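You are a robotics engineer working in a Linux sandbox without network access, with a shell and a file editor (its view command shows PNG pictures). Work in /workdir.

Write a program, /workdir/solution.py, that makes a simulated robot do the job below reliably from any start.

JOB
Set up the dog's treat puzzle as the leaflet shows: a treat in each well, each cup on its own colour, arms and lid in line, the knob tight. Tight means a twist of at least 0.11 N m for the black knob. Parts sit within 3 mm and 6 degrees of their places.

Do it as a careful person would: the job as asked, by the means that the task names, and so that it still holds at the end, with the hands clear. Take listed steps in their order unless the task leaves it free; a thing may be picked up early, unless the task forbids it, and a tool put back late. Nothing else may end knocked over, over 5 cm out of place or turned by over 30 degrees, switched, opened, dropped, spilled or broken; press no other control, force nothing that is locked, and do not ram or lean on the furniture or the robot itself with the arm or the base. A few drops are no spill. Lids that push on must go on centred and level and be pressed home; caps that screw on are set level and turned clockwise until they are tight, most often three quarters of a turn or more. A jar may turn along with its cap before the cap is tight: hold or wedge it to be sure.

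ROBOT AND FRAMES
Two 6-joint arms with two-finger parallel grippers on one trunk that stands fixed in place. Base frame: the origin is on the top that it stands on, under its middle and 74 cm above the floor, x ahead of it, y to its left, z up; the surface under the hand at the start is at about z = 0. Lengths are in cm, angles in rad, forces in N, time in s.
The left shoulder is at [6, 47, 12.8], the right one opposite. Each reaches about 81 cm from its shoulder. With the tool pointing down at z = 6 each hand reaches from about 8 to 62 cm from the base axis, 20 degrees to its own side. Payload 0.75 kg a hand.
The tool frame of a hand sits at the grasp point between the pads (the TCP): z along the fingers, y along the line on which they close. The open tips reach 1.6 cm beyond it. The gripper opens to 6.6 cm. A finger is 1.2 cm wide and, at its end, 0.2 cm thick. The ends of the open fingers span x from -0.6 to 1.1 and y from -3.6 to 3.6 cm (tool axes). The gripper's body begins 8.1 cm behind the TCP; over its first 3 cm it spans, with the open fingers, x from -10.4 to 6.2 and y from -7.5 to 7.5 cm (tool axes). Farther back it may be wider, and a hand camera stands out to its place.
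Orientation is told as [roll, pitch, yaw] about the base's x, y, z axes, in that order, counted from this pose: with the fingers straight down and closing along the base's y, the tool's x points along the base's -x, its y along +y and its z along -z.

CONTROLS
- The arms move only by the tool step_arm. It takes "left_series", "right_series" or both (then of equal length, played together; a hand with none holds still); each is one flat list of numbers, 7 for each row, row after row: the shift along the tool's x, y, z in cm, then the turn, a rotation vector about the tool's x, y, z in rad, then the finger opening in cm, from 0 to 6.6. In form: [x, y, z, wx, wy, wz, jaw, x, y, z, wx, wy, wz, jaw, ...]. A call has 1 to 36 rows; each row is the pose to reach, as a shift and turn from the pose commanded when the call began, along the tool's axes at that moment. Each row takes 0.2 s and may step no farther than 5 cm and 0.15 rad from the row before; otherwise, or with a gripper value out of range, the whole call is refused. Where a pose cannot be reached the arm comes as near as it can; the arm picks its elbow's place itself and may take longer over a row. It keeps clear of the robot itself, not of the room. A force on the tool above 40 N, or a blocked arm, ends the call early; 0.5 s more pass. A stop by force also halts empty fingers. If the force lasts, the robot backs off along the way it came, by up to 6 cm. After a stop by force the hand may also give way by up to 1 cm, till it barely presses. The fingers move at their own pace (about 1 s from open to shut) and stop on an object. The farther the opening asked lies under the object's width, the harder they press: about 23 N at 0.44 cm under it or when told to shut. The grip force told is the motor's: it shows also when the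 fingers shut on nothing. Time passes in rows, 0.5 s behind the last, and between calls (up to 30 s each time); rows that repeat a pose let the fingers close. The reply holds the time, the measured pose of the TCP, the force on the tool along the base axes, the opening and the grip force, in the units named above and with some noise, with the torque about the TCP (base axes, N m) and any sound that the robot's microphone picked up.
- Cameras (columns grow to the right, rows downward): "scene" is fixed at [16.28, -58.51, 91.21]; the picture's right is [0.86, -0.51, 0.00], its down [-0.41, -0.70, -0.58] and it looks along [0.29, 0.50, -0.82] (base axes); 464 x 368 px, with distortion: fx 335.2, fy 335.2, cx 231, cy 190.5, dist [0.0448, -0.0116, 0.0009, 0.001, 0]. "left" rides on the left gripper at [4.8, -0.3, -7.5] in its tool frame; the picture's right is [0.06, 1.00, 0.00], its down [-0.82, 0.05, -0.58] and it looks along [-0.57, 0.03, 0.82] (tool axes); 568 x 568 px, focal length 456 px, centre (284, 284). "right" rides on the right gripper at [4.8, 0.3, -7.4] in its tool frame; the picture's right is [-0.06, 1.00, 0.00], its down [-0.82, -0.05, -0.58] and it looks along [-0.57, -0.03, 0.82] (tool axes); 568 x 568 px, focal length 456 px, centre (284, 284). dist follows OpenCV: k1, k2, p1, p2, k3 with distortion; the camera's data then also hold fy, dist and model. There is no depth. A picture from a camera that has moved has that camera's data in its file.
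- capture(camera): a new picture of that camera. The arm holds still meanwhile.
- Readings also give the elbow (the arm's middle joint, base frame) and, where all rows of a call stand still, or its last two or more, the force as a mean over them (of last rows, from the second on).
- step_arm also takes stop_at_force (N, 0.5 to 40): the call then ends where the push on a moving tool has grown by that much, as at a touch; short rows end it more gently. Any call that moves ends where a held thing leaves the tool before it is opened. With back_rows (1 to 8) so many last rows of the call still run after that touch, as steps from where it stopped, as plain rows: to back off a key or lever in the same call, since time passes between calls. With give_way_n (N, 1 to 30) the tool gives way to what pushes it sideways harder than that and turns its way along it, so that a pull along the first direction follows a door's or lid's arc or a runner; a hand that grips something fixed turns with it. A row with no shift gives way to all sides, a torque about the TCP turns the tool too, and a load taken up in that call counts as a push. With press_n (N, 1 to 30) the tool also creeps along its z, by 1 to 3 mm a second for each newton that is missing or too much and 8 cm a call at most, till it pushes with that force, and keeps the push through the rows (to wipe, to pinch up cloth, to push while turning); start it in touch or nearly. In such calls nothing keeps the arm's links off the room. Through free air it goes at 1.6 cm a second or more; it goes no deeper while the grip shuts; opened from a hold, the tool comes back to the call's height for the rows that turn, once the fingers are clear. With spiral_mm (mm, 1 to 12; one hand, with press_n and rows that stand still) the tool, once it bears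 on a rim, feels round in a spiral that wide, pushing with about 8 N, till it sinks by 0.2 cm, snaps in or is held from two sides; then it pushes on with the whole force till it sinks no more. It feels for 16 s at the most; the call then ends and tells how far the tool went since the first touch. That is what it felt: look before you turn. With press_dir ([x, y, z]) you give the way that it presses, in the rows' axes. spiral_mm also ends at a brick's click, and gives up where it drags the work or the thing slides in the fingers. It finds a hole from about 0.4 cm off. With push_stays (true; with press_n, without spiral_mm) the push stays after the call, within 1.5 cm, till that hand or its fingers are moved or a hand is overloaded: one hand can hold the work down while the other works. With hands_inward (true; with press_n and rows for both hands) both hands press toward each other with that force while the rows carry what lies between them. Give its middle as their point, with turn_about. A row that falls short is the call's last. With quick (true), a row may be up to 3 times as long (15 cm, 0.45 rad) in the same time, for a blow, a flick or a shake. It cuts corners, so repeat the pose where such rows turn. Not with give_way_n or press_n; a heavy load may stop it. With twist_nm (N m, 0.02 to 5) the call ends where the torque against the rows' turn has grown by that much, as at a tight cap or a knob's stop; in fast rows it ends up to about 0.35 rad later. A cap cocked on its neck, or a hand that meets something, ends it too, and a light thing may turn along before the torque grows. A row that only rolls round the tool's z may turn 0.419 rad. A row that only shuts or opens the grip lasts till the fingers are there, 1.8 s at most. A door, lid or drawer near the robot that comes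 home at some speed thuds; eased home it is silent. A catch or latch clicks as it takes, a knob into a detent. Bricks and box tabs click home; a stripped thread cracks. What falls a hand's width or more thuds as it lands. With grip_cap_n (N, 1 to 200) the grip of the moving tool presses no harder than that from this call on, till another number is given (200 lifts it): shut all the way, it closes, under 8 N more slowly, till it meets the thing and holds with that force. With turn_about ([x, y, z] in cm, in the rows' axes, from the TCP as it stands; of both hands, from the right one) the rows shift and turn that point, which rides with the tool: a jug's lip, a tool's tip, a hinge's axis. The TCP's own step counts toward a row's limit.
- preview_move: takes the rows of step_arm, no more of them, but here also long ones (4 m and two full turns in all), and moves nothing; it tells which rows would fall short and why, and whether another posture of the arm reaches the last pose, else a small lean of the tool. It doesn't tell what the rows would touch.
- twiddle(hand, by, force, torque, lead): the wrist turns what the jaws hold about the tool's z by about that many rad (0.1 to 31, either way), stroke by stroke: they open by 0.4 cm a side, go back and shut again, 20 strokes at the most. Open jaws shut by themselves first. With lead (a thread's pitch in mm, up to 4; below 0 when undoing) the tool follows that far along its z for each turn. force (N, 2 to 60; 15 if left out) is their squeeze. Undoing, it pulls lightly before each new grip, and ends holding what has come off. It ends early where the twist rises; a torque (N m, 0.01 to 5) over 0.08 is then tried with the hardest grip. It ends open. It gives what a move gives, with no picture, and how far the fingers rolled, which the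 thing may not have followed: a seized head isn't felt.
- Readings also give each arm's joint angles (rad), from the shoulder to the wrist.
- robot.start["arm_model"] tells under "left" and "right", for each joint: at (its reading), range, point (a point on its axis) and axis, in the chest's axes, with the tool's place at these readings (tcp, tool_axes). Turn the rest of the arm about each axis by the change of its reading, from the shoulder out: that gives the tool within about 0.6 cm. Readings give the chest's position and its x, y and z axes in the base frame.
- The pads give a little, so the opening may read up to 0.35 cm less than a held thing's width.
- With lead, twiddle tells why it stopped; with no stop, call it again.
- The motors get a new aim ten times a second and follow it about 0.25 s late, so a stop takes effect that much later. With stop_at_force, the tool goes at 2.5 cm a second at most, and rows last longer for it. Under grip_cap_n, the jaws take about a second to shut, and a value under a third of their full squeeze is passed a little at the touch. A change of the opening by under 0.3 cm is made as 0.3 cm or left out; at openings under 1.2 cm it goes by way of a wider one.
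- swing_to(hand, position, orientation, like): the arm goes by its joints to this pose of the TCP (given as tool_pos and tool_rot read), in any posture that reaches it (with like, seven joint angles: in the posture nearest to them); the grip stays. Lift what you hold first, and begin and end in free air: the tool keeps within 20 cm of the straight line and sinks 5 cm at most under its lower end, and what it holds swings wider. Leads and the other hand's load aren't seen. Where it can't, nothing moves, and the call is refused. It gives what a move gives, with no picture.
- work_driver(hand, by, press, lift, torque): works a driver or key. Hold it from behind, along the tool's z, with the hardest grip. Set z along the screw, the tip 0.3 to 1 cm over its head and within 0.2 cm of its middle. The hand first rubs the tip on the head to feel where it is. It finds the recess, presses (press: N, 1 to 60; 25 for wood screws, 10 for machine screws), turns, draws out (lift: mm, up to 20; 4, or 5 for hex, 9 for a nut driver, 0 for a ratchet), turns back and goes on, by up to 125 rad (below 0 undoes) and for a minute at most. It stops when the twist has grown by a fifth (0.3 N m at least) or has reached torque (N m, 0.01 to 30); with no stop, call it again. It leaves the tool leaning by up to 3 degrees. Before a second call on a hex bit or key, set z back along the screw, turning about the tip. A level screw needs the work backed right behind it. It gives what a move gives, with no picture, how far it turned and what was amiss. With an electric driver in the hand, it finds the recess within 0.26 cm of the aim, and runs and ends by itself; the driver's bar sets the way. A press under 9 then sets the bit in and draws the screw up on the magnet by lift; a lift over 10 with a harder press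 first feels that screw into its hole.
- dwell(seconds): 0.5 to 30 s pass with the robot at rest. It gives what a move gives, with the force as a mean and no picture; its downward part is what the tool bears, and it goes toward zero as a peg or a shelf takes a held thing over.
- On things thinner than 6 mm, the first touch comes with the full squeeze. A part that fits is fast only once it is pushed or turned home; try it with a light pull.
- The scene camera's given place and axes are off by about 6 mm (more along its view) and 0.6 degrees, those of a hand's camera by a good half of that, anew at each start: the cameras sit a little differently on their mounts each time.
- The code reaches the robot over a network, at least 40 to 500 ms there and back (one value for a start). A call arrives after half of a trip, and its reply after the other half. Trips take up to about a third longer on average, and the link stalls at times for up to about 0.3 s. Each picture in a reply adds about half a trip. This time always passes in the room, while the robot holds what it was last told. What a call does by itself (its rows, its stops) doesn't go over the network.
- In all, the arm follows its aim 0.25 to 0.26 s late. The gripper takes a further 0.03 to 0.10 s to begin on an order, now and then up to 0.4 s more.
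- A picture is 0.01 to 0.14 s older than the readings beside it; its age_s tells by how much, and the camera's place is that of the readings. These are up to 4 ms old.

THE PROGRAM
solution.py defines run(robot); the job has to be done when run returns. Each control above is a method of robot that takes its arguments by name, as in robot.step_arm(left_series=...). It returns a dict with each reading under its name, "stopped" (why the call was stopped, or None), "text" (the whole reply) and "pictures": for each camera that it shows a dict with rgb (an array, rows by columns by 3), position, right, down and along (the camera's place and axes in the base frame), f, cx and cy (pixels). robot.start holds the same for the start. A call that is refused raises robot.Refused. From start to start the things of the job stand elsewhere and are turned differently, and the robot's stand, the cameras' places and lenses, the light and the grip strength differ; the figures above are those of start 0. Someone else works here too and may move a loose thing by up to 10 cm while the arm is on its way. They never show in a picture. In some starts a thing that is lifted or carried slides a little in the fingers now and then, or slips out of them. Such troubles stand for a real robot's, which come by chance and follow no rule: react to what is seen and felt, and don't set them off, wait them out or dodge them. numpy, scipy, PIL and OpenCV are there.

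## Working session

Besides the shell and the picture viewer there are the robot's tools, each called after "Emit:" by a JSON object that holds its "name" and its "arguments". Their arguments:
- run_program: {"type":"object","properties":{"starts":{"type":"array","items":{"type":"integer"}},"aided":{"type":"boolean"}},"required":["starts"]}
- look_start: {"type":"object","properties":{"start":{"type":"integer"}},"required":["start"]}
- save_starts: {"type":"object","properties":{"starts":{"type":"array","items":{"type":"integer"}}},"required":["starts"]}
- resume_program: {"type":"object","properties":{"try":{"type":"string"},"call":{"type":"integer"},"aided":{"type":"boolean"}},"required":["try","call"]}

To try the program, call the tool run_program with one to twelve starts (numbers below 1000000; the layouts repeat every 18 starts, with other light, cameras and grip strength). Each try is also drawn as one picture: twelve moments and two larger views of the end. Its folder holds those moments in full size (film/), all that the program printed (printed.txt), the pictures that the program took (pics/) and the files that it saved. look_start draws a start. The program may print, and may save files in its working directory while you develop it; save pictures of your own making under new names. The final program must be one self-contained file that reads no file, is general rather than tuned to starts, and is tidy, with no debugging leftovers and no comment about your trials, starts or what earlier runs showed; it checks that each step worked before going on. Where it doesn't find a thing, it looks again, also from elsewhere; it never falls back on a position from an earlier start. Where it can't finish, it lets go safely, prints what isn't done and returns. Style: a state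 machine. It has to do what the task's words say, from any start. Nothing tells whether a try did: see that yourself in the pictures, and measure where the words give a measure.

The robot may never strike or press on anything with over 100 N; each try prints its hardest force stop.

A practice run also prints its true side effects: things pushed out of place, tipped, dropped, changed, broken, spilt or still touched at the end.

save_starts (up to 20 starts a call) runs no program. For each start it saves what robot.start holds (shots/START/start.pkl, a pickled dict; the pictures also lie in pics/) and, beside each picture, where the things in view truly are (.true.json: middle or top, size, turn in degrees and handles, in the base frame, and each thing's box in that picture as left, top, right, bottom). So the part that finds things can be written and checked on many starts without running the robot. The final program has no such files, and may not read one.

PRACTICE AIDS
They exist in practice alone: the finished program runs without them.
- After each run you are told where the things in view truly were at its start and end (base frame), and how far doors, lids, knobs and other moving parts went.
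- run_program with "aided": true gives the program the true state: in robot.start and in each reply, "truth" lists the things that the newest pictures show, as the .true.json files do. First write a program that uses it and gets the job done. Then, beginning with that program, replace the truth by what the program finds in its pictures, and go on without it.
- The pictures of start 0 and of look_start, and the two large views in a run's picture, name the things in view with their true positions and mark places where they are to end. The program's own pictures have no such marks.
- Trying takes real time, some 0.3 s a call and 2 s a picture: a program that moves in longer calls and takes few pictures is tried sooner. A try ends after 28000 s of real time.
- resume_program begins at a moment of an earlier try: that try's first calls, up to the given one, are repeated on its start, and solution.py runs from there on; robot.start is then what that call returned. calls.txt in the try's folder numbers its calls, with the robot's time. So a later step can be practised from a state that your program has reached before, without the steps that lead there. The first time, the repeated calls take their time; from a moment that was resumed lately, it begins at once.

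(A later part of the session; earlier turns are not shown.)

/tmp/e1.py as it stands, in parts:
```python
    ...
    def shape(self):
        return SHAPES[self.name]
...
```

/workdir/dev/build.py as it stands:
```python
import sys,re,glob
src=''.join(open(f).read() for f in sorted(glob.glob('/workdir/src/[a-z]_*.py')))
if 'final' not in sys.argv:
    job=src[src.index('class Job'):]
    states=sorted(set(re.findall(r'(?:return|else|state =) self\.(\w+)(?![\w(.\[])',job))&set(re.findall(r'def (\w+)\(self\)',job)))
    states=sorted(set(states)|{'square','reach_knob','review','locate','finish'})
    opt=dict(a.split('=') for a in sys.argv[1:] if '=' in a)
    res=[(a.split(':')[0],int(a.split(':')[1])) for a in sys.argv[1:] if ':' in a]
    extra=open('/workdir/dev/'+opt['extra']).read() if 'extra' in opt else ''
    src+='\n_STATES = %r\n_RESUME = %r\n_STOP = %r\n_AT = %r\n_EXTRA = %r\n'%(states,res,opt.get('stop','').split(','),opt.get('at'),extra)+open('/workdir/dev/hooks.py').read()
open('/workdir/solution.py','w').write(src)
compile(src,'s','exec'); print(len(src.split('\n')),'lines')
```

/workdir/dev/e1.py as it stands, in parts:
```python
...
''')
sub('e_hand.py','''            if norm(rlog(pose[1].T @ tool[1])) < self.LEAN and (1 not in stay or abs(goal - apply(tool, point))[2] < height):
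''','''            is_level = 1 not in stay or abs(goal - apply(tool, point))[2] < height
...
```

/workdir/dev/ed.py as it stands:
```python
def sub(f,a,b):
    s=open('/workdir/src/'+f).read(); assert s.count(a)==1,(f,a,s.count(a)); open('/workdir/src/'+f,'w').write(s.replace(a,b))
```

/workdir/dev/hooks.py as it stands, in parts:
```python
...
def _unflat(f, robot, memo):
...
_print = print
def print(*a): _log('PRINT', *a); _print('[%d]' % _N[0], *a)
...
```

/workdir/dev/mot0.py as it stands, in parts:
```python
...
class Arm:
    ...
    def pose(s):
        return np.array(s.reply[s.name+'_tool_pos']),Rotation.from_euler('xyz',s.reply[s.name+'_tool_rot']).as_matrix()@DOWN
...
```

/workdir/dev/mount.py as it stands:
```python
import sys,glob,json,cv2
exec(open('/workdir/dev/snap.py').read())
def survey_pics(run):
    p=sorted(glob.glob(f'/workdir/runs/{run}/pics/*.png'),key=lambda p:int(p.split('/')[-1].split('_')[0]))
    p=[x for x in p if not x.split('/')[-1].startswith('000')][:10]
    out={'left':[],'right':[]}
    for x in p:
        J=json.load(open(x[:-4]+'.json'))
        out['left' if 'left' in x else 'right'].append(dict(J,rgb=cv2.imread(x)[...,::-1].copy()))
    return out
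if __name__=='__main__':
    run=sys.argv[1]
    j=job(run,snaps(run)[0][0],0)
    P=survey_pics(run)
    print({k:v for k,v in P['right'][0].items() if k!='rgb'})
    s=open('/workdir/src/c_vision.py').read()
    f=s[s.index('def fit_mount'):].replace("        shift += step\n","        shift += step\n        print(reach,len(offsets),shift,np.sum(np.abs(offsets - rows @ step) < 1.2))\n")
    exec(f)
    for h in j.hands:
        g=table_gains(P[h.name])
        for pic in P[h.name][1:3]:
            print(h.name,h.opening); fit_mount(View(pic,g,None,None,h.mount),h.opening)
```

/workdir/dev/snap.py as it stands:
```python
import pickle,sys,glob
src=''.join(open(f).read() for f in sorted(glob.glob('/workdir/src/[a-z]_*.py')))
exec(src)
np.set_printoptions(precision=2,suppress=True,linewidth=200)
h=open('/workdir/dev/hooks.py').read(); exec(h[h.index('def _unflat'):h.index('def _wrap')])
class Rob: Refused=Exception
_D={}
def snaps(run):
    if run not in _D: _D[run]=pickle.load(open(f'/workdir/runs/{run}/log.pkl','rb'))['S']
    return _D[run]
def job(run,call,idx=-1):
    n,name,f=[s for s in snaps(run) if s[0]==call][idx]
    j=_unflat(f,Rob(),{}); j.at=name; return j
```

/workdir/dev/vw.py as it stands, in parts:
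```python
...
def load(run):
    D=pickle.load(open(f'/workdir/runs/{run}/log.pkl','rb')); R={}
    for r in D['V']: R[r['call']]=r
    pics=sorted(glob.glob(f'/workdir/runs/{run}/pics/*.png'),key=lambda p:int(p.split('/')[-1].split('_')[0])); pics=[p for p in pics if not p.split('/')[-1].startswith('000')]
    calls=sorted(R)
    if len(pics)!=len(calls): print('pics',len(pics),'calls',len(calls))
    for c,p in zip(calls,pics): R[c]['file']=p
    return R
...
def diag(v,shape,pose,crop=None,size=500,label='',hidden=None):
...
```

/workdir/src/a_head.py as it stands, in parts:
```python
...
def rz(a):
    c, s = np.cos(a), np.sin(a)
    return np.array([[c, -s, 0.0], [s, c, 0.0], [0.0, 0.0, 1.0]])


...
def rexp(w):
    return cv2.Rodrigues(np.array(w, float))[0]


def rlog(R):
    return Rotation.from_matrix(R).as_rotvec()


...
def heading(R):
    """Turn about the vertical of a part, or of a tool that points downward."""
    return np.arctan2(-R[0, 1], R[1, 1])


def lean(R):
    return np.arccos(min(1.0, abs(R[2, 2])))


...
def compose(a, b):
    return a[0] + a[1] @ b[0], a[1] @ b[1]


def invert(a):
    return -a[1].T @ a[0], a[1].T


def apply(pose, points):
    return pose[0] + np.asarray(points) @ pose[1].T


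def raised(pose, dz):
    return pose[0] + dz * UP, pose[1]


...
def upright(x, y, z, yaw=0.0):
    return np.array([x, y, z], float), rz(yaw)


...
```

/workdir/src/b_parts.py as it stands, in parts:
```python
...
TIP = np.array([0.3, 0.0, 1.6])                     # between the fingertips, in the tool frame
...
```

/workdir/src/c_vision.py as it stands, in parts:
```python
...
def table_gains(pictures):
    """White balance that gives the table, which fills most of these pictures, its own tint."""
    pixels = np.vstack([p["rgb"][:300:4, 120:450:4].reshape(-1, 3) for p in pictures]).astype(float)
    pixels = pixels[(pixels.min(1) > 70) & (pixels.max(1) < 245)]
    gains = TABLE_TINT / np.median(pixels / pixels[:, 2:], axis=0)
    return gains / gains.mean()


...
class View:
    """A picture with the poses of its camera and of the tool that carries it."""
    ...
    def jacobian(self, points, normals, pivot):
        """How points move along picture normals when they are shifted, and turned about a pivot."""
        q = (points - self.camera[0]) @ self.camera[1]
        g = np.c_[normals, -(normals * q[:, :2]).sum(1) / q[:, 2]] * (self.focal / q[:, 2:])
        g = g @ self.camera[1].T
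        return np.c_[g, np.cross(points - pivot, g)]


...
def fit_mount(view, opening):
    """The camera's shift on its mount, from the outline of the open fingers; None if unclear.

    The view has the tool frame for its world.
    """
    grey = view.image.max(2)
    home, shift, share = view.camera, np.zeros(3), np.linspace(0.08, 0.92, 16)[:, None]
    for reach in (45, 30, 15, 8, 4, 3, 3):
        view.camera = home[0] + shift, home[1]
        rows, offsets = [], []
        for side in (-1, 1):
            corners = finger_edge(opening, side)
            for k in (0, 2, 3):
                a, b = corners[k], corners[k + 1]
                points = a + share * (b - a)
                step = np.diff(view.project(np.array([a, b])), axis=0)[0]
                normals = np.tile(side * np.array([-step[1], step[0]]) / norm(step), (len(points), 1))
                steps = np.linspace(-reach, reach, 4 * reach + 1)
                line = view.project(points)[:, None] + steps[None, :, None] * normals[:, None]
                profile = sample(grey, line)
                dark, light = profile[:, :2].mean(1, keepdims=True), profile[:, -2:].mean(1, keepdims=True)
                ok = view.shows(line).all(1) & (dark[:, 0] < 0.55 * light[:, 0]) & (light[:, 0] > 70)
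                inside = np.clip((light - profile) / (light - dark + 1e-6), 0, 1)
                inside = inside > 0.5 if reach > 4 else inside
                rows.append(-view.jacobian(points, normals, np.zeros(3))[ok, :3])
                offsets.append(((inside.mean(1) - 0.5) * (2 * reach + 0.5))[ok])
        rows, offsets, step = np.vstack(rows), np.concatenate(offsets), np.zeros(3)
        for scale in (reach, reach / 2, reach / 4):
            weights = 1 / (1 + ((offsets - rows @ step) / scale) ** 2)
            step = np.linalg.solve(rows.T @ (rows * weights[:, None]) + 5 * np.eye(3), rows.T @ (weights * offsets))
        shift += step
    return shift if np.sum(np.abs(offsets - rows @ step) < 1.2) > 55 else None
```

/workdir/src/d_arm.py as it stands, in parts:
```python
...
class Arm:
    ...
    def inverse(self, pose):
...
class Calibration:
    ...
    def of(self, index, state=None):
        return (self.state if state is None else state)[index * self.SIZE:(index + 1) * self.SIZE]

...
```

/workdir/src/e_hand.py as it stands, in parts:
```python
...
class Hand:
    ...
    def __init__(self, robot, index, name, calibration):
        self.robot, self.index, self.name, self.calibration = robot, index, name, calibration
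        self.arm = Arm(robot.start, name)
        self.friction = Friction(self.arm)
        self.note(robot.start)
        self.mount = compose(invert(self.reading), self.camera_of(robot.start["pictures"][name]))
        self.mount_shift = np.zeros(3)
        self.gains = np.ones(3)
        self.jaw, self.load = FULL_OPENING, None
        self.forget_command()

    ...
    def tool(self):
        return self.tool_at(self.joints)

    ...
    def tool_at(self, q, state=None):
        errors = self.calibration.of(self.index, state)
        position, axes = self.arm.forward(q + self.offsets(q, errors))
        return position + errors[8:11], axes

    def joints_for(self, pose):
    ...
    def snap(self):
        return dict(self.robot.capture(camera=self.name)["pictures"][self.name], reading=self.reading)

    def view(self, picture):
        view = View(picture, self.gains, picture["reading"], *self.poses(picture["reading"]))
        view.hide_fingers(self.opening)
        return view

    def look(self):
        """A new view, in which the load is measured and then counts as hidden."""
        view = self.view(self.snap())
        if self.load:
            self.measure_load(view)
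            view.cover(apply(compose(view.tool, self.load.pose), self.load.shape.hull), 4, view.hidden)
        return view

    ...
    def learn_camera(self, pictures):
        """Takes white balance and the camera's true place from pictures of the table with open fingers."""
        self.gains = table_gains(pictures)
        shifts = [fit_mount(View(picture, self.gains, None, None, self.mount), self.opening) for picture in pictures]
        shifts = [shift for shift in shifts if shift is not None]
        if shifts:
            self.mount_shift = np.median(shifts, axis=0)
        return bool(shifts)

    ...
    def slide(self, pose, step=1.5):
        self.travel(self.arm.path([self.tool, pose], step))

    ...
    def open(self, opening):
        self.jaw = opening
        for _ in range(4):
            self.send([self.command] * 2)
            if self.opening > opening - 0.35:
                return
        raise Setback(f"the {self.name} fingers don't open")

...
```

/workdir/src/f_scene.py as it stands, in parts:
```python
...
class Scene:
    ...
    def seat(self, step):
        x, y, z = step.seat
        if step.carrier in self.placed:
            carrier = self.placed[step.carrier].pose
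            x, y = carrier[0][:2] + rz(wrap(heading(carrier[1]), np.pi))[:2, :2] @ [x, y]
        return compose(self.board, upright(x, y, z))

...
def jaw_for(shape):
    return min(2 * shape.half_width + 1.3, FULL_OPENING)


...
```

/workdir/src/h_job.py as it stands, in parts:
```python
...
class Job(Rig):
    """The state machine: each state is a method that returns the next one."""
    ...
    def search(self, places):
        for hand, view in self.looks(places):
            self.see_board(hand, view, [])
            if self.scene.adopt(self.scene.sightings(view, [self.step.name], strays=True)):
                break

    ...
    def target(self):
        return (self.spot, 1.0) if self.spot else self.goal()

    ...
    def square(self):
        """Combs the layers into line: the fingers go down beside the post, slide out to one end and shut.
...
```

```bash
cd /workdir && ls start0 start0/pics; python3 - <<'E'
import json
J=json.load(open('/workdir/shots/0/pics/000_scene.true.json'))
print(J.keys())
for t in J['things']: print({k:v for k,v in t.items() if k!='box'})
E
cat start0/pics/000_scene.json
```

```text
start0:
pics

start0/pics:
000_left.json
000_left.png
000_right.json
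000_right.png
000_scene.json
000_scene.png
dict_keys(['time_s', 'things'])
{'name': 'puzzle board', 'centre': [39.9, -3.3, 5.2], 'size': [31.0, 20.0, 10.3], 'yaw': -89.0, 'tilt': 0, 'foot_top_z': [0.0, 10.3]}
{'name': 'red puzzle cup', 'centre': [18.7, -11.1, 1.9], 'size': [4.7, 4.7, 3.8], 'yaw': 32.0, 'tilt': 0, 'foot_top_z': [0.0, 3.8]}
{'name': 'yellow puzzle cup', 'centre': [70.4, -34.1, 1.9], 'size': [4.7, 4.7, 3.8], 'yaw': 169.0, 'tilt': 0, 'foot_top_z': [0.0, 3.8]}
{'name': 'blue puzzle cup', 'centre': [20.4, -31.6, 1.9], 'size': [4.7, 4.7, 3.8], 'yaw': -76.0, 'tilt': 0, 'foot_top_z': [0.0, 3.8]}
{'name': 'green puzzle cup', 'centre': [31.0, -28.9, 1.9], 'size': [4.7, 4.7, 3.8], 'yaw': -37.0, 'tilt': 0, 'foot_top_z': [0.0, 3.8]}
{'name': 'white spacer', 'centre': [25.1, 37.0, 0.5], 'size': [3.6, 3.6, 0.9], 'yaw': -103.0, 'tilt': 0, 'foot_top_z': [0.0, 0.9]}
{'name': 'orange puzzle arm', 'centre': [21.5, 20.1, 1.2], 'size': [14.4, 4.8, 2.3], 'yaw': 86.0, 'tilt': 0, 'foot_top_z': [0.0, 2.3]}
{'name': 'teal puzzle arm', 'centre': [32.5, 25.7, 1.2], 'size': [14.4, 4.8, 2.3], 'yaw': -122.0, 'tilt': 0, 'foot_top_z': [0.0, 2.3]}
{'name': 'purple puzzle lid', 'centre': [51.6, 37.0, 0.6], 'size': [14.4, 4.8, 1.2], 'yaw': 64.0, 'tilt': 0, 'foot_top_z': [0.0, 1.2]}
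{'name': 'round dog treat', 'centre': [43.4, -28.4, 1.2], 'size': [2.4, 2.4, 1.6], 'yaw': -87.0, 'tilt': 0, 'foot_top_z': [0.4, 2.0]}
{'name': 'round dog treat', 'centre': [43.3, -33.7, 1.2], 'size': [2.4, 2.4, 1.6], 'yaw': -87.0, 'tilt': 0, 'foot_top_z': [0.4, 2.0]}
{'name': 'round dog treat', 'centre': [43.7, -38.8, 1.2], 'size': [2.4, 2.4, 1.6], 'yaw': -87.0, 'tilt': 0, 'foot_top_z': [0.4, 2.0]}
{'name': 'round dog treat', 'centre': [43.8, -44.4, 1.2], 'size': [2.4, 2.4, 1.6], 'yaw': -87.0, 'tilt': 0, 'foot_top_z': [0.4, 2.0]}
{'name': 'round dog treat', 'centre': [48.8, -27.7, 1.2], 'size': [2.4, 2.4, 1.6], 'yaw': -87.0, 'tilt': 0, 'foot_top_z': [0.4, 2.0]}
{'name': 'round dog treat', 'centre': [48.7, -33.4, 1.2], 'size': [2.4, 2.4, 1.6], 'yaw': -87.0, 'tilt': 0, 'foot_top_z': [0.4, 2.0]}
{'name': 'round dog treat', 'centre': [49.4, -38.7, 1.2], 'size': [2.4, 2.4, 1.6], 'yaw': -87.0, 'tilt': 0, 'foot_top_z': [0.4, 2.0]}
{"position": [16.28, -58.51, 91.21], "right": [0.8614, -0.5079, 0.0], "down": [-0.4142, -0.7025, -0.5787], "along": [0.2939, 0.4985, -0.8155], "f": 335.2, "cx": 231.0, "cy": 190.5, "fy": 335.2, "dist": [0.0448, -0.0116, 0.0009, 0.001, 0], "model": "radial", "age_s": 0.092}
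```

View /workdir/start0/pics/000_scene.png

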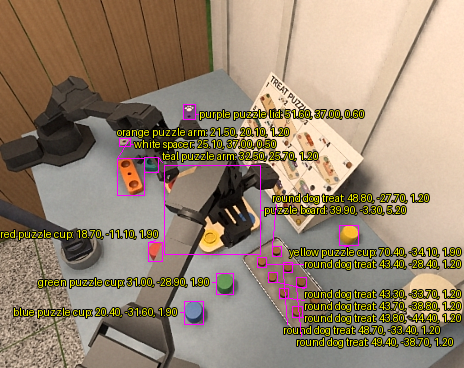

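```bash
cd /workdir/dev && cat > treatoff.py <<'E'
exec(open('/workdir/dev/snap.py').read())
import re
rows=[]
for run in sys.argv[1:]:
    S=snaps(run); L=open(f'/workdir/runs/{run}/log.txt').read().split('\n')
    for n,name,f in S:
        if name!='release': continue
        j=_unflat(f,Rob(),{})
        if j.step.name!='treat' or j.spot: continue
        h=j.hand; pose=compose(h.tool,j.part.pose); seat=j.scene.seat(j.step)[0]
        for l in L:
            m=re.search(r'^ *(\d+) +inspect treat seen ([\d.]+) match ([\d.]+) off \[(.*?)\]',l)
            if m and n<int(m.group(1))<n+12 and float(m.group(3))>.6:
                off=np.array(m.group(4).split(),float); R=rz(heading(h.tool[1]))
                rows.append((run[-3:],n,j.step.carrier is not None,h.name,j.stance.tilt,(pose[0]-seat)@R,off@R,lean(pose[1]),h.opening,j.part.pose[0],rlog(pose[1]@rz(-heading(pose[1])))@R)); break
    _D.clear()
pickle.dump(rows,open('/workdir/dev/treatoff.pkl','wb'))
E
python3 treatoff.py $(ls ../runs | grep "^03[0156]" | grep -v 134) && python3 - <<'E'
import pickle,numpy as np
np.set_printoptions(precision=2,suppress=True,linewidth=200)
rows=pickle.load(open('/workdir/dev/treatoff.pkl','rb'))
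for arm in (True,False):
  for lo,hi in ((-1,-.01),(-.01,.01),(.01,.25),(.25,1)):
    r=[x for x in rows if x[2]==arm and lo<x[4]<hi]
    if not r: continue
    a=np.array([x[5] for x in r]); b=np.array([x[6] for x in r]); d=b-a
    print(arm,lo,hi,len(r),'rel',a.mean(0),a.std(0),'end',b.mean(0),b.std(0),'move',d.mean(0)[:2],d.std(0)[:2])
for x in rows:
    if np.hypot(*x[6][:2])>.27: print(x[:5],x[5],x[6],'%.2f'%x[7],'%.2f'%x[8],x[9],x[10])
E
```

```text
True -0.01 0.01 84 rel [ 0.01 -0.    1.39] [0.06 0.05 0.16] end [-0.02  0.01 -0.01] [0.08 0.07 0.02] move [-0.03  0.01] [0.09 0.09]
True 0.01 0.25 50 rel [ 0.01 -0.02  1.43] [0.07 0.07 0.14] end [-0.01 -0.   -0.03] [0.08 0.12 0.03] move [-0.02  0.01] [0.12 0.12]
True 0.25 1 50 rel [-0.02 -0.01  1.42] [0.06 0.06 0.14] end [0.   0.07 0.  ] [0.15 0.13 0.03] move [0.02 0.08] [0.15 0.14]
False -0.01 0.01 77 rel [ 0.01 -0.02  0.3 ] [0.06 0.07 0.13] end [-0.    0.01  0.04] [0.09 0.09 0.03] move [-0.02  0.03] [0.11 0.12]
False 0.01 0.25 71 rel [ 0.02 -0.01  0.34] [0.06 0.06 0.15] end [-0.02  0.02  0.06] [0.11 0.1  0.03] move [-0.04  0.03] [0.12 0.1 ]
False 0.25 1 24 rel [ 0.02 -0.01  0.33] [0.05 0.06 0.21] end [-0.02 -0.02  0.04] [0.14 0.17 0.04] move [-0.04 -0.01] [0.13 0.18]
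('101', 147, True, 'right', 0.48) [-0.02  0.03  1.66] [-0.06  0.37  0.01] 0.01 2.22 [0.75 0.01 2.35] [-0.01 -0.01  0.  ]
('106', 208, True, 'right', 0.24) [ 0.19 -0.04  1.56] [-0.04  0.35 -0.01] 0.01 2.21 [ 0.56 -0.    2.39] [-0.01 -0.01  0.  ]
('106', 391, False, 'right', 0.48) [-0.03 -0.03  0.16] [ 0.06 -0.28  0.06] 0.02 2.21 [ 0.84 -0.01  2.54] [0.02 0.01 0.  ]
('103', 228, True, 'right', 0.36) [-0.14 -0.03  1.41] [-0.15  0.25  0.05] 0.01 2.21 [ 0.62 -0.01  2.49] [-0.    0.01 -0.  ]
('108', 229, True, 'right', 0.0) [-0.12  0.11  1.32] [-0.2  -0.18  0.06] 0.01 2.21 [0.14 0.   2.45] [-0.01  0.   -0.  ]
('112', 426, False, 'right', 0.12) [-0.14  0.02  0.22] [-0.24  0.15  0.  ] 0.01 2.25 [0.31 0.01 2.68] [-0.01  0.01 -0.  ]
('114', 137, True, 'right', 0.48) [-0.05 -0.11  1.47] [-0.2   0.28 -0.02] 0.02 2.23 [0.87 0.01 2.41] [-0.02  0.   -0.  ]
('119', 140, True, 'right', 0.48) [-0.05  0.03  1.47] [-0.11  0.27  0.  ] 0.01 2.20 [0.77 0.01 2.5 ] [-0.01 -0.    0.  ]
('121', 135, True, 'right', 0.36) [-0.17 -0.04  1.3 ] [-0.13  0.31  0.  ] 0.01 2.23 [ 0.81 -0.03  2.5 ] [-0.01  0.01 -0.  ]
('121', 490, False, 'right', 0.6) [-0.01 -0.06  0.3 ] [-0.16  0.23  0.04] 0.01 2.23 [ 1.01 -0.02  2.48] [0.01 0.   0.  ]
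('123', 420, False, 'right', 0.0) [-0.05 -0.24  0.18] [0.05 0.27 0.02] 0.00 2.24 [ 0.08 -0.02  2.36] [-0. -0.  0.]
('124', 452, False, 'right', 0.48) [-0.03 -0.1   0.13] [ 0.09 -0.27  0.06] 0.00 2.21 [ 0.82 -0.02  2.59] [-0.  0. -0.]
('128', 120, True, 'right', 0.12) [-0.11 -0.22  1.39] [ 0.14 -0.29  0.03] 0.00 2.23 [0.33 0.03 2.43] [-0.  0. -0.]
('128', 391, False, 'right', 0.48) [-0.04 -0.07  0.3 ] [ 0.04 -0.29  0.06] 0.00 2.23 [0.79 0.05 2.49] [0. 0. 0.]
('131', 429, False, 'right', 0.6) [-0.07 -0.03  0.41] [-0.3   0.11  0.07] 0.00 2.24 [ 0.64 -0.01  2.36] [-0.  0. -0.]
('132', 452, False, 'right', 0.6) [-0.02 -0.06  0.22] [-0.14  0.29  0.1 ] 0.00 2.18 [0.81 0.01 2.49] [-0.  0. -0.]
('133', 124, True, 'right', 0.12) [-0.23 -0.03  1.53] [ 0.32 -0.1  -0.11] 0.00 2.22 [ 0.45 -0.02  2.42] [-0. -0.  0.]
('136', 432, False, 'right', 0.12) [ 0.02 -0.04  0.29] [-0.26 -0.06  0.08] 0.00 2.26 [0.25 0.02 2.43] [-0. -0.  0.]
('136', 453, False, 'right', 0.24) [-0.13 -0.01  0.1 ] [-0.26 -0.12  0.04] 0.01 2.21 [0.53 0.01 2.5 ] [-0.01  0.01 -0.  ]
('137', 530, False, 'left', 0.0) [-0.03 -0.01  0.2 ] [-0.06  0.26  0.  ] 0.01 2.20 [ 0.22 -0.01  2.42] [-0.01  0.   -0.  ]
('138', 124, True, 'right', 0.6) [0.01 0.08 1.5 ] [ 0.2  -0.2  -0.01] 0.01 2.24 [ 0.9  -0.02  2.44] [0.01 0.   0.  ]
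('140', 229, True, 'right', 0.36) [-0.2  -0.12  1.2 ] [0.34 0.18 0.01] 0.00 2.24 [ 0.7  -0.02  2.61] [ 0. -0. -0.]
('142', 406, False, 'right', 0.48) [-0.04  0.08  0.38] [-0.09 -0.29  0.08] 0.01 2.24 [ 0.71 -0.03  2.52] [0.01 0.   0.  ]
('143', 464, False, 'right', 0.12) [-0.19 -0.01  0.29] [-0.1   0.26  0.06] 0.02 2.21 [0.42 0.   2.39] [0.   0.02 0.  ]
```

```bash
cd /workdir && cat dev/hooks.py; sed -n 225,236p runs/036_start140/calls.txt | cut -c1-250; cat dev/ed.py
```

```text
# ======== development hooks ========
import pickle as _pk, time as _tm, traceback as _tb
np.set_printoptions(precision=2, suppress=True, linewidth=200)
_L = []; _V = []; _T = {}; _N = [0]; _S = []
def _log(*a):
    _L.append('%4d ' % _N[0] + ' '.join(str(x) for x in a))
class _Rob:
    def __init__(s, r): s.r = r; s.start = r.start; s.Refused = r.Refused
    def __getattr__(s, n):
        f = getattr(s.r, n)
        def g(**k):
            out = f(**k); _N[0] += 1
            if n == 'capture': out['pictures'][k['camera']]['call'] = _N[0]
            if out.get('truth'): _T['last'] = out['truth']
            if n not in ('capture', 'preview_move'):
                _T['time'] = out.get('time')
                t = out['text']; odd = [l for l in t.split('\n') if not l.startswith(('left joints', 'right joints')) and not l.startswith(('time', 'left_', 'right_', 'chest', 'truth')) and l.strip()]
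                if odd: _log('   TEXT', n, ' / '.join(odd)[:400])
            elif n == 'preview_move' and 'every row is in reach' not in out: _log('   PREVIEW', out['text'][:300])
            return out
        return g
_ALL = {**SHAPES, 'board': BOARD, 'sunk': SUNK_TREAT, **{n + '/' + str(i): s for n, l in TIPPED.items() for i, s in enumerate(l)}}
def _sname(shape): return next((n for n, s in _ALL.items() if s.hull is shape.hull), None)
def _flat(o, memo):
    if id(o) in memo: return ('ref', id(o))
    if isinstance(o, (list, tuple)): return ('seq', type(o).__name__, [_flat(x, memo) for x in o])
    if isinstance(o, dict): return ('dict', [(_flat(k, memo), _flat(v, memo)) for k, v in o.items() if not (isinstance(k, str) and k == 'rgb')])
    if isinstance(o, _Rob): return ('robot',)
    if isinstance(o, Shape): return ('val', _sname(o))
    if hasattr(o, '__self__'): return ('meth', _flat(o.__self__, memo), o.__name__)
    if type(o).__name__ in ('Job', 'Hand', 'Arm', 'Calibration', 'Scene', 'Part', 'Step', 'Stance', 'Friction'):
        memo[id(o)] = o; return ('obj', id(o), type(o).__name__, _flat(o.__dict__, memo))
    if isinstance(o, np.ndarray):
        if o.size > 3000: return ('val', _big.setdefault(o.tobytes(), o.copy()))
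        return ('val', o.copy())
    return ('val', o)
_big = {}
def _unflat(f, robot, memo):
    _SH = {**SHAPES, **{n + '/' + str(i): s for n, l in TIPPED.items() for i, s in enumerate(l)}}
    k = f[0]
    if k == 'ref': return memo[f[1]]
    if k == 'seq': return {'list': list, 'tuple': tuple}[f[1]](_unflat(x, robot, memo) for x in f[2])
    if k == 'dict': return {_unflat(a, robot, memo): _unflat(b, robot, memo) for a, b in f[1]}
    if k == 'robot': return robot
    if k == 'meth': return getattr(_unflat(f[1], robot, memo), f[2])
    if k == 'obj':
        o = memo[f[1]] = object.__new__(globals()[f[2]]); o.__dict__.update(_unflat(f[3], robot, memo))
        if f[2] == 'Part': o.shape = _SH[o.__dict__.get('shape') or o.name]
        return o
    return f[1].copy() if isinstance(f[1], np.ndarray) else f[1]
def _wrap(cls, name, after=None, before=None):
    if not hasattr(cls, name): return
    f = getattr(cls, name)
    def g(s, *a, **k):
        b = before(s, *a, **k) if before else None
        out = f(s, *a, **k)
        if after: after(s, out, b, *a, **k)
        return out
    g.__name__ = name; setattr(cls, name, g)
_J = []
class _Stop(BaseException): pass
def _state(name):
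    def before(j):
        if name in _STOP and _S: raise _Stop
        if not _J: _J.append(j)
        if not _OFF: _S.append((_N[0], name, _flat(j, {})))
        st = j.stance
        _log(name.upper(), '%s %s' % (j.step.name, j.step.where) if name in ('locate', 'square') else '', ('%s yaw %.2f tilt %.2f along %.1f cost %.2f spot %s' % (st.hand.name, st.yaw, st.tilt, st.along, st.cost, j.spot and j.spot[0])) if name in ('approach', 'lower', 'grip_knob') else '')
    _wrap(Job, name, before=before)
_OFF = False
for _n in _STATES: _state(_n)
def _ff(f): return 'None' if f is None else 'seen %.2f match %.2f tw %s %s' % (f.seen, f.match, f.twist[:3], np.degrees(f.twist[3:]).round(1))
_F = []
_fs = fit_shape
def fit_shape(view, shape, *a, **k):
    f = _fs(view, shape, *a, **k); _F[:] = [f]
    if hasattr(view, 'rec'): view.rec['fits'].append((_sname(shape), f.pose, f.match, f.seen, view.camera))
    return f
def _view(h, v, b, pic):
    v.rec = dict(call=pic.get('call'), hand=h.name, pic={k: x for k, x in pic.items() if k != 'rgb'}, gains=h.gains, reading=v.reading, tool=v.tool, camera=v.camera, opening=h.opening, fits=[], truth=_T.get('last')); _V.append(v.rec)
_wrap(Hand, 'view', _view)
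_wrap(Hand, 'learn_camera', lambda h, o, b, p: _log('  camera', h.name, o, h.gains, h.mount_shift))
_wrap(Hand, 'settle', lambda h, o, b, pose, point, *a, **k: _log('  settle n=%d' % (_N[0] - b), apply(pose, point) - apply(h.tool, point), 'bias', (h.friction.state[:6] * 1000).round(0)), lambda h, *a, **k: _N[0])
_wrap(Hand, 'nudge', lambda h, o, b, pose, point, *a, **k: _log('    nudge', 'z %.2f' % apply(pose, point)[2], 'miss', apply(pose, point) - apply(h.tool, point), 'ang %.1f' % np.degrees(norm(rlog(pose[1].T @ h.tool[1]))), 'T' * bool(k.get('touching'))))
for _n in ('shut', 'open'): _wrap(Hand, _n, lambda h, o, b, *a, **k: _log('  jaw', a, h.opening, 'calls', _N[0] - b, 'tips %.2f' % tip_level(h.tool)), lambda *a: _N[0])
_wrap(Job, 'see_board', lambda j, o, b, *a, **k: _log('  board', a[0].name, 'OK' if o else 'FAIL', _ff(_F[0] if _F else None), 'slack %.3f' % _F[0].slack(10.) if _F else '', j.calibration.state[-3:-1], '%.1f' % np.degrees(j.calibration.state[-1])), lambda j, *a, **k: _F.clear())
_wrap(Hand, 'measure_load', lambda h, o, b, *a, **k: _log('  load', 'seen %.2f match %.2f' % (o.seen, o.match), 'd', h.load.pose[0] - b[0], np.degrees(rlog(h.load.pose[1] @ b[1].T)).round(1), 'at', h.load.pose[0], 'open', h.opening), lambda h, *a, **k: h.load.pose)
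_wrap(Job, 'inspect', lambda j, o, b, step, *a, **k: _log('  inspect', step.name, 'seen %.2f match %.2f' % (o.seen, o.match), 'off', compose(invert(j.scene.seat(step)), o.pose)[0], 'yaw %.1f +-%.1f' % (np.degrees(wrap(heading(o.pose[1]) - heading(j.scene.board[1]), np.pi)), np.degrees(max(o.information[5, 5], 1) ** -.5))))
_wrap(Scene, 'adopt', lambda s, o, b, sg: sg and len(sg) < 12 and _log('  adopt', [(_sname(p.shape), p.pose[0].round(1).tolist(), 'yaw %.0f lean %.0f' % (np.degrees(heading(p.pose[1])), np.degrees(lean(p.pose[1])))) for _, p in sg]))
_wrap(Job, 'refit', lambda j, o, b, *a: _log('  refit', _sname(o.shape), _ff(o)))
_wrap(Job, 'take_stock', lambda j, o, b: _log('  stock', [(p.name, p.pose[0].round(1).tolist()) for p in j.scene.loose], len(j.scene.walls)))
_wrap(Job, 'swing_round', lambda j, o, b, yaw: _log('    swing', '%.2f' % yaw, 'twist %.2f' % j.hand.twist, j.hand.tool[0]))
_wrap(Hand, 'feel_twist', lambda h, o, b: _log('    felt %.2f' % o))
_print = print
def print(*a): _log('PRINT', *a); _print('[%d]' % _N[0], *a)
def _defaults(r):
    ri = Rig.__init__; Rig.__init__ = lambda s, r: None
    try: return Job(r).__dict__
    finally: Rig.__init__ = ri
def run(robot):
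    r = _Rob(robot); t0 = _tm.time()
    try:
        if _RESUME:
            best = None
            for _run, _call in _RESUME:
                D = _pk.load(open('/workdir/runs/%s/log.pkl' % _run, 'rb'))
                for n, name, f in [s for s in D['S'] if s[0] == _call][-1 if not _AT else 0:]:
                    if _AT and name != _AT: continue
                    j = _unflat(f, r, {}); d = sum(norm(h.reading[0] - robot.start[h.name + '_tool_pos']) for h in j.hands)
                    if best is None or d < best[0]: best = d, j, n, name, _run
            d, j, n, name, _run = best; _print('resumed', _run, n, name, 'd %.2f' % d)
            for k, v in _defaults(r).items(): j.__dict__.setdefault(k, v)
            _N[0] = n; _sv = Job.survey; Job.survey = lambda s: (setattr(Job, 'survey', _sv), getattr(s, name))[1]
            _x = '/workdir/dev/extra.py'
            if _EXTRA: exec(_EXTRA, globals())
            j.run()
        else:
            if _EXTRA: exec(_EXTRA, globals())
            Job(r).run()
    except _Stop: _print('stop')
    except Exception: _log(_tb.format_exc()); _print(_tb.format_exc()[-1500:])
    finally:
        open('log.txt', 'w').write('\n'.join(_L) + '\n'); _pk.dump(dict(V=_V, S=_S), open('log.pkl', 'wb'))
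        _print('calls', _N[0], 'robot time', _T.get('time'), 'real %.0f' % (_tm.time() - t0))
_wrap(Job, 'is_on_thread', lambda j, o, b: _log('  thread', o, 'knob', apply(invert(j.scene.board), apply(j.hand.tool, j.part.pose[0])), 'reading %.2f' % j.underside()))
_wrap(Hand, 'feel_for_hole', lambda h, o, b: _log('  spiral'))
225 329.7 s capture
226 331.9 s step_arm
227 332.0 s capture
228 333.1 s step_arm
229 334.2 s step_arm
230 335.4 s step_arm
231 337.2 s step_arm
232 337.3 s capture
233 342.9 s step_arm
234 345.9 s step_arm
235 351.0 s step_arm
236 351.1 s preview_move
def sub(f,a,b):
    s=open('/workdir/src/'+f).read(); assert s.count(a)==1,(f,a,s.count(a)); open('/workdir/src/'+f,'w').write(s.replace(a,b))
```

```bash
cd /workdir && cp -r src old/src_v8 && cd dev && python3 - <<'E'
from ed import sub
sub('c_vision.py','''    """The camera's shift on its mount, from the outline of the open fingers; None if unclear.''','''    """The camera's shift and turn on its mount, from the outline of the open fingers; None if unclear.''')
sub('c_vision.py','''    home, shift, share = view.camera, np.zeros(3), np.linspace(0.08, 0.92, 16)[:, None]
''','''    home, twist, share = view.camera, np.zeros(6), np.linspace(0.08, 0.92, 16)[:, None]
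    prior = np.diag(1 / np.square([0.6] * 3 + [0.006] * 3))
''')
sub('c_vision.py',"view.camera = home[0] + shift, home[1]","view.camera = home[0] + twist[:3], rexp(twist[3:]) @ home[1]")
sub('c_vision.py',"rows.append(-view.jacobian(points, normals, np.zeros(3))[ok, :3])","rows.append(-view.jacobian(points, normals, view.camera[0])[ok])")
sub('c_vision.py',"rows, offsets, step = np.vstack(rows), np.concatenate(offsets), np.zeros(3)","rows, offsets, step = np.vstack(rows), np.concatenate(offsets), np.zeros(6)")
sub('c_vision.py','''            weights = 1 / (1 + ((offsets - rows @ step) / scale) ** 2)
            step = np.linalg.solve(rows.T @ (rows * weights[:, None]) + 5 * np.eye(3), rows.T @ (weights * offsets))
        shift += step
    return shift if np.sum(np.abs(offsets - rows @ step) < 1.2) > 55 else None''','''            weighted = rows.T / (1 + ((offsets - rows @ step) / scale) ** 2)
            step = np.linalg.solve(weighted @ rows + prior, weighted @ offsets - prior @ twist)
        twist += step
    return twist if np.sum(np.abs(offsets - rows @ step) < 1.2) > 55 else None''')
sub('e_hand.py',"        self.mount_shift = np.zeros(3)\n","        self.mount_error = np.zeros(6)\n")
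sub('e_hand.py','''        errors = self.calibration.of(self.index, state)
        tool = self.tool_at(self.arm.inverse(reading), state)
        mount = self.mount[0] + self.mount_shift + errors[11:14], rexp(errors[14:17]) @ self.mount[1]
        return tool, compose(tool, mount)''','''        twist = self.mount_error + self.calibration.of(self.index, state)[11:]
        tool = self.tool_at(self.arm.inverse(reading), state)
        return tool, compose(tool, (self.mount[0] + twist[:3], rexp(twist[3:]) @ self.mount[1]))''')
sub('e_hand.py','''        shifts = [fit_mount(View(picture, self.gains, None, None, self.mount), self.opening) for picture in pictures]
        shifts = [shift for shift in shifts if shift is not None]
        if shifts:
            self.mount_shift = np.median(shifts, axis=0)
        return bool(shifts)''','''        twists = [fit_mount(View(picture, self.gains, None, None, self.mount), self.opening) for picture in pictures]
        twists = [twist for twist in twists if twist is not None]
        if twists:
            self.mount_error = np.median(twists, axis=0)
        return bool(twists)''')
s=open('hooks.py').read()
s=s.replace("h.gains, h.mount_shift))","h.gains, h.mount_error[:3], np.degrees(h.mount_error[3:])))")
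s=s.replace("        if f[2] == 'Part': o.shape","        if f[2] == 'Hand' and 'mount_shift' in o.__dict__: o.mount_error = np.r_[o.__dict__.pop('mount_shift'), 0, 0, 0]\n        if f[2] == 'Part': o.shape")
open('hooks.py','w').write(s)
E
cat > mount4.py <<'E'
exec(open('/workdir/dev/mount.py').read().split('if __name__')[0])
for run in sys.argv[1:]:
    try: j=job(run,snaps(run)[0][0],0); P=survey_pics(run)
    except Exception as e: print(run,'skip',e); continue
    for h in j.hands:
        g=table_gains(P[h.name])
        r=[fit_mount(View(pic,g,None,None,h.mount),6.6) for pic in P[h.name]]
        ok=np.array([x for x in r if x is not None]); m=np.median(ok,0)
        print(run[-3:],h.name[0],len(ok),m[:3],np.degrees(m[3:]),'spread %.2f %.2f'%(np.abs(ok-m)[:,:3].max(),np.degrees(np.abs(ok-m)[:,3:].max())),end=' | ')
    print(); _D.clear()
E
python3 mount4.py $(ls ../runs | grep "^03[0156]")
```

```text
100 l 5 [0.01 0.07 0.17] [-0.19 -0.34  0.15] spread 0.01 0.06 | 100 r 5 [ 0.29 -0.38  0.02] [-0.24  0.04  0.42] spread 0.01 0.09 | 
101 l 4 [ 0.58 -0.19 -0.64] [-0.05  0.14 -0.11] spread 0.01 0.03 | 101 r 5 [-0.17  0.19 -0.01] [-0.03 -0.01  0.11] spread 0.01 0.04 | 
102 l 5 [ 0.17 -0.02 -0.33] [-0.05 -0.23 -0.1 ] spread 0.04 0.08 | 102 r 5 [-0.17 -0.16  0.54] [ 0.05 -0.18  0.28] spread 0.01 0.04 | 
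103 l 5 [-0.11 -0.02 -0.4 ] [-0.12 -0.22 -0.05] spread 0.03 0.13 | 103 r 5 [-0.07  0.21 -0.  ] [0.03 0.14 0.28] spread 0.01 0.05 | 
104 l 5 [ 0.36  0.2  -0.28] [-0.32  0.09  0.1 ] spread 0.01 0.05 | 104 r 5 [-0.82 -0.14  0.55] [ 0.29 -0.23  0.05] spread 0.02 0.07 | 
105 l 5 [-0.31 -0.1   0.37] [-0.19 -0.21 -0.06] spread 0.31 0.31 | 105 r 5 [-0.13  0.31 -0.18] [ 0.18 -0.11  0.24] spread 0.01 0.06 | 
106 l 5 [-0.21  0.14 -0.41] [-0.11 -0.32 -0.1 ] spread 0.01 0.05 | 106 r 5 [ 0.43 -0.17 -0.33] [0.25 0.09 0.13] spread 0.01 0.07 | 
107 l 5 [ 0.48 -0.19 -0.68] [-0.15  0.11 -0.1 ] spread 0.01 0.04 | 107 r 5 [-0.04  0.24 -0.61] [ 0.17 -0.19 -0.21] spread 0.02 0.09 | 
108 l 5 [0.04 0.22 0.1 ] [-0.18 -0.21  0.04] spread 1.16 1.21 | 108 r 5 [ 0.1  -0.02 -0.59] [ 0.12 -0.01 -0.  ] spread 0.01 0.04 | 
109 l 4 [-0.53 -0.06  0.3 ] [-0.16 -0.19 -0.36] spread 0.01 0.06 | 109 r 5 [ 0.29 -0.22  0.15] [ 0.14 -0.01  0.27] spread 0.01 0.04 | 
110 l 5 [0.01 0.01 0.45] [-0.03 -0.24 -0.22] spread 0.01 0.06 | 110 r 5 [ 0.04 -0.18  0.42] [ 0.11 -0.15  0.09] spread 0.02 0.04 | 
111 l 5 [ 0.56  0.46 -0.42] [-0.08 -0.03 -0.2 ] spread 0.01 0.07 | 111 r 5 [-0.08 -0.29 -0.59] [ 0.05 -0.05  0.4 ] spread 0.01 0.04 | 
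103 l 5 [-0.11 -0.02 -0.41] [-0.11 -0.2  -0.04] spread 0.02 0.11 | 103 r 5 [-0.06  0.21 -0.  ] [0.03 0.12 0.29] spread 0.01 0.05 | 
104 l 5 [ 0.37  0.2  -0.27] [-0.32  0.08  0.1 ] spread 0.01 0.05 | 104 r 5 [-0.82 -0.14  0.55] [ 0.29 -0.24  0.06] spread 0.02 0.07 | 
107 l 5 [ 0.48 -0.19 -0.68] [-0.15  0.1  -0.08] spread 0.01 0.03 | 107 r 5 [-0.04  0.24 -0.61] [ 0.19 -0.17 -0.21] spread 0.02 0.08 | 
108 l 5 [0.04 0.22 0.1 ] [-0.16 -0.21  0.04] spread 1.16 1.20 | 108 r 5 [ 0.1  -0.03 -0.59] [ 0.11 -0.02 -0.  ] spread 0.01 0.04 | 
112 l 5 [-0.03 -0.12 -0.22] [-0.24  0.04 -0.21] spread 0.01 0.06 | 112 r 5 [ 0.09 -0.26 -0.01] [ 0.02 -0.15  0.03] spread 0.01 0.04 | 
113 l 5 [ 0.06  0.16 -0.32] [-0.43 -0.32 -0.32] spread 0.01 0.07 | 113 r 5 [-0.23 -0.13 -0.38] [ 0.3  -0.28  0.26] spread 0.01 0.09 | 
114 l 5 [ 0.11 -0.11 -0.2 ] [-0.38 -0.11 -0.04] spread 0.01 0.09 | 114 r 5 [ 0.23 -0.33  0.04] [ 0.02 -0.04  0.47] spread 0.00 0.04 | 
115 l 5 [ 0.1  -0.01  0.26] [ 0.08 -0.06 -0.05] spread 0.02 0.06 | 115 r 5 [-0.31  0.16  0.61] [ 0.1  -0.03  0.15] spread 0.02 0.07 | 
116 l 4 [-0.09  0.1   0.65] [-0.04 -0.21 -0.21] spread 0.01 0.04 | 116 r 5 [-0.2   0.27  0.33] [-0.14 -0.14  0.19] spread 0.01 0.05 | 
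117 l 5 [-0.23 -0.18  0.51] [ 0.08 -0.33 -0.07] spread 0.75 0.66 | 117 r 5 [ 0.09 -0.08 -0.83] [ 0.1  -0.08  0.41] spread 0.02 0.06 | 
118 l 5 [-0.15 -0.44 -0.11] [-0.14 -0.13 -0.1 ] spread 0.01 0.03 | 118 r 5 [-0.03  0.14 -0.51] [ 0.17  0.01 -0.02] spread 0.01 0.04 | 
119 l 5 [ 0.11  0.05 -0.04] [-0.1   0.11  0.01] spread 0.02 0.06 | 119 r 5 [-0.6  -0.22  0.06] [-0.03 -0.07  0.22] spread 0.01 0.04 | 
120 l 4 [ 0.14 -0.35 -0.64] [-0.11 -0.18 -0.41] spread 0.01 0.02 | 120 r 5 [ 0.19 -0.05 -0.29] [0.15 0.12 0.03] spread 0.01 0.07 | 
121 l 5 [ 0.45 -0.25 -0.51] [ 0.11 -0.08 -0.58] spread 0.01 0.06 | 121 r 5 [ 0.37 -0.45 -0.07] [ 0.2  -0.03  0.32] spread 0.02 0.06 | 
122 l 5 [ 0.13 -0.27 -0.43] [-0.27 -0.14  0.  ] spread 0.01 0.03 | 122 r 5 [-0.12 -0.24 -0.2 ] [-0.14 -0.24  0.35] spread 0.02 0.15 | 
123 l 5 [-0.69 -0.13  0.38] [-0.1  -0.23  0.  ] spread 0.61 0.42 | 123 r 5 [-0.04  0.1  -0.29] [ 0.13 -0.08  0.34] spread 0.02 0.08 | 
124 l 5 [ 0.36  0.22 -0.18] [-0.02 -0.22 -0.17] spread 0.01 0.04 | 124 r 5 [ 0.36  0.12 -0.44] [ 0.15 -0.05  0.2 ] spread 0.01 0.08 | 
125 l 5 [-0.29  0.03  0.62] [ 0.08 -0.16 -0.38] spread 0.02 0.07 | 125 r 5 [ 0.37 -0.04 -0.22] [ 0.07 -0.38  0.33] spread 0.02 0.07 | 
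126 l 5 [ 0.53 -0.21 -0.71] [ 0.15 -0.16 -0.27] spread 1.54 1.53 | 126 r 5 [ 0.33  0.02 -0.29] [ 0.07 -0.04  0.21] spread 0.01 0.04 | 
127 l 4 [-0.23 -0.12  0.24] [-0.12 -0.01  0.08] spread 0.01 0.05 | 127 r 5 [-0.48  0.35  0.08] [ 0.24 -0.32  0.09] spread 0.01 0.10 | 
128 l 5 [ 0.03 -0.07 -0.39] [-0.29 -0.41  0.48] spread 0.01 0.06 | 128 r 5 [-0.46 -0.06  0.52] [-0.19 -0.11  0.11] spread 0.01 0.05 | 
129 l 5 [ 0.42  0.28 -0.95] [-0.18 -0.06 -0.33] spread 0.02 0.09 | 129 r 5 [-0.34  0.27 -0.11] [ 0.24 -0.2   0.03] spread 0.02 0.08 | 
130 l 5 [ 0.45 -0.27 -0.33] [-0.14  0.04  0.09] spread 0.01 0.06 | 130 r 5 [ 0.18 -0.4   0.62] [0.16 0.01 0.15] spread 0.01 0.07 | 
131 l 5 [-0.32 -0.26  0.26] [-0.03 -0.13 -0.37] spread 0.01 0.03 | 131 r 5 [ 0.02 -0.34  0.24] [0.1  0.06 0.28] spread 0.01 0.07 | 
132 l 5 [-0.15 -0.01 -0.17] [-0.26 -0.39 -0.1 ] spread 0.01 0.06 | 132 r 5 [-0.04  0.19 -0.02] [ 0.02 -0.02 -0.01] spread 0.08 0.37 | 
133 l 5 [-0.16 -0.25 -0.15] [-0.05 -0.12 -0.09] spread 0.01 0.05 | 133 r 5 [-0.03  0.07  0.01] [ 0.26 -0.21  0.22] spread 0.02 0.07 | 
134 l 4 [-0.25  0.08  0.68] [ 0.01 -0.13  0.11] spread 0.00 0.01 | 134 r 5 [-0.34  0.12  0.83] [-0.05 -0.27  0.38] spread 0.02 0.11 | 
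135 l 5 [-0.44  0.14  0.64] [-0.24 -0.21 -0.08] spread 0.51 0.49 | 135 r 5 [-0.28 -0.32  0.07] [ 0.06 -0.21  0.19] spread 0.01 0.05 | 
136 l 5 [-0.23 -0.29  0.44] [-0.05 -0.14 -0.22] spread 0.01 0.05 | 136 r 5 [-0.26  0.06  0.14] [ 0.07 -0.14  0.42] spread 0.01 0.04 | 
137 l 5 [-0.42  0.31  0.59] [-0.25 -0.09 -0.13] spread 0.01 0.04 | 137 r 5 [-0.24 -0.28  0.06] [-0.24 -0.22  0.55] spread 0.01 0.06 | 
138 l 5 [-0.71 -0.23  0.72] [-0.18 -0.35 -0.27] spread 0.01 0.03 | 138 r 5 [-0.59  0.03  0.54] [ 0.06 -0.4   0.16] spread 0.01 0.03 | 
139 l 5 [ 0.38 -0.16 -0.41] [-0.4  -0.22  0.03] spread 0.01 0.05 | 139 r 5 [-0.58  0.42  0.43] [-0.13 -0.15  0.2 ] spread 0.01 0.06 | 
140 l 5 [ 0.23 -0.15  0.31] [-0.05 -0.19 -0.12] spread 0.02 0.09 | 140 r 5 [-0.17  0.41 -0.08] [ 0.39 -0.11 -0.  ] spread 0.01 0.07 | 
141 l 5 [-0.31  0.04  0.07] [-0.11 -0.18 -0.17] spread 0.21 0.39 | 141 r 5 [-0.08 -0.   -0.37] [ 0.27 -0.17  0.17] spread 0.01 0.04 | 
142 l 5 [ 0.21 -0.15 -0.13] [-0.31 -0.23 -0.02] spread 0.02 0.07 | 142 r 5 [ 0.02 -0.03 -0.09] [ 0.41  0.07 -0.12] spread 0.01 0.07 | 
143 l 5 [-0.11 -0.33  0.49] [ 0.11 -0.08 -0.39] spread 0.01 0.03 | 143 r 5 [ 0.24  0.1  -0.3 ] [0.29 0.07 0.  ] spread 0.01 0.07 | 
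```

```bash
cd /workdir/dev && cat > relx.py <<'E'
def _tr(j, tag):
    h = j.hand; load, h.load = h.load, None
    v = h.look(); h.load = load
    seat = j.scene.seat(j.step)[0]; R = rz(heading(h.tool[1]))
    T = _T.get('last') or []
    T = T['things'] if isinstance(T, dict) else T
    ts = [t for t in T if 'treat' in t['name']]
    t = min(ts, key=lambda t: norm(np.array(t['centre'][:2]) - seat[:2])) if ts else None
    _print(tag, 'tip-seat', (apply(h.tool, TIP) - seat) @ R, 'open', h.opening, 'true', t and ((np.array(t['centre']) - seat) @ R, t['tilt'], t['foot_top_z']))
def _release(j):
    hand, part = j.hand, j.part
    if part.name != 'treat' or j.spot: return _old_release(j)
    _print('RELEASE', j.step.where, 'tilt', j.stance.tilt)
    _tr(j, 'before')
    pose = compose(hand.tool, part.pose)
    hand.open(jaw_for(part.shape) - 0.6)
    hand.load = None
    _tr(j, 'opened')
    part.pose = upright(*pose[0][:2], j.step.seat[2], heading(pose[1]))
    goal = raised(hand.tool, max(part.shape.bite + 6.0, j.target()[1] + 3 - pose[0][2]))
    hand.slide(raised(hand.tool, 1.5)); _tr(j, 'up 1.5')
    hand.slide(goal); _tr(j, 'up    ')
    part.pose = compose(invert(j.scene.board), part.pose)
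    j.scene.placed[j.step] = part
    return j.check
_old_release = Job.release
_release.__name__ = 'release'
Job.release = _release
E
cd .. && python3 dev/build.py 036_start133:124 036_start140:229 036_start142:406 035_start123:420 at=release stop=next_step extra=relx.py
```

```text
2278 lines
```

Emit:
{"name": "resume_program", "arguments": {"try": "036_start133", "call": 124, "aided": true}}

```text
start 133: the program ran to its end; ended at 234 s after 8 calls; force stops 0; side effects: none; picture: runs/037_start133/film.png
truly, at the start (base frame, cm): puzzle board middle [35.2, -0.3, 5.2], turned -169.0 degrees; red puzzle cup middle [52.1, -53.0, 1.9], turned -4.0 degrees; yellow puzzle cup middle [36.4, -31.5, 1.9], turned -167.0 degrees; blue puzzle cup middle [26.3, -26.6, 1.9], turned 22.0 degrees; green puzzle cup middle [36.2, -49.7, 1.9], turned -74.0 degrees; white spacer middle [28.7, 44.1, 0.5], turned 177.0 degrees; orange puzzle arm middle [44.4, 26.4, 1.2], turned -92.0 degrees; teal puzzle arm middle [27.7, 30.6, 1.2], turned 3.0 degrees; purple puzzle lid middle [60.7, 32.1, 0.6], turned 88.0 degrees; round dog treat middle [45.5, -24.6, 1.2], turned -90.0 degrees; round dog treat middle [45.2, -29.8, 1.2], turned -90.0 degrees; round dog treat middle [45.2, -34.9, 1.2], turned -90.0 degrees; round dog treat middle [45.0, -40.6, 1.2], turned -90.0 degrees; round dog treat middle [51.0, -24.1, 1.2], turned -90.0 degrees; round dog treat middle [50.5, -29.9, 1.2], turned -90.0 degrees; round dog treat middle [51.0, -35.2, 1.2], turned -90.0 degrees
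truly, at the end (base frame, cm): puzzle board middle [35.2, -0.3, 5.2], turned -169.0 degrees; red puzzle cup middle [52.1, -53.0, 1.9], turned -4.0 degrees; yellow puzzle cup middle [36.4, -31.5, 1.9], turned -167.0 degrees; blue puzzle cup middle [26.3, -26.6, 1.9], turned 22.0 degrees; green puzzle cup middle [36.2, -49.7, 1.9], turned -74.0 degrees; white spacer middle [35.2, -0.3, 2.8], turned 126.0 degrees; orange puzzle arm middle [35.3, -0.3, 4.4], turned 11.0 degrees; teal puzzle arm middle [27.7, 30.6, 1.2], turned 3.0 degrees; purple puzzle lid middle [60.7, 32.1, 0.6], turned 88.0 degrees; round dog treat middle [45.5, -24.6, 1.2], turned -90.0 degrees; round dog treat middle [45.2, -29.8, 1.2], turned -90.0 degrees; round dog treat middle [45.2, -34.9, 1.2], turned -90.0 degrees; round dog treat middle [39.7, 0.4, 4.5], turned -74.0 degrees; round dog treat middle [51.0, -24.1, 1.2], turned -90.0 degrees; round dog treat middle [50.5, -29.9, 1.2], turned -90.0 degrees; round dog treat middle [51.0, -35.2, 1.2], turned -90.0 degrees
resumed 036_start133 124 release d 0.24
RELEASE in the orange arm tilt 0.12
before tip-seat [-0.17 -0.    2.36] open 2.22 true (array([-0.34,  0.25,  2.6 ]), 0, [5.5, 7.1])
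opened tip-seat [-0.07  0.08  2.4 ] open 3.12 true (array([-0.34,  0.25,  0.8 ]), 0, [3.7, 5.3])
up 1.5 tip-seat [-0.14  0.06  3.55] open 3.12 true (array([-0.34,  0.25,  0.8 ]), 0, [3.7, 5.3])
up     tip-seat [-0.21  0.03 10.56] open 3.12 true (array([-0.34,  0.25,  0.8 ]), 0, [3.7, 5.3])
stop
calls 132 robot time 232.9 real 14
```

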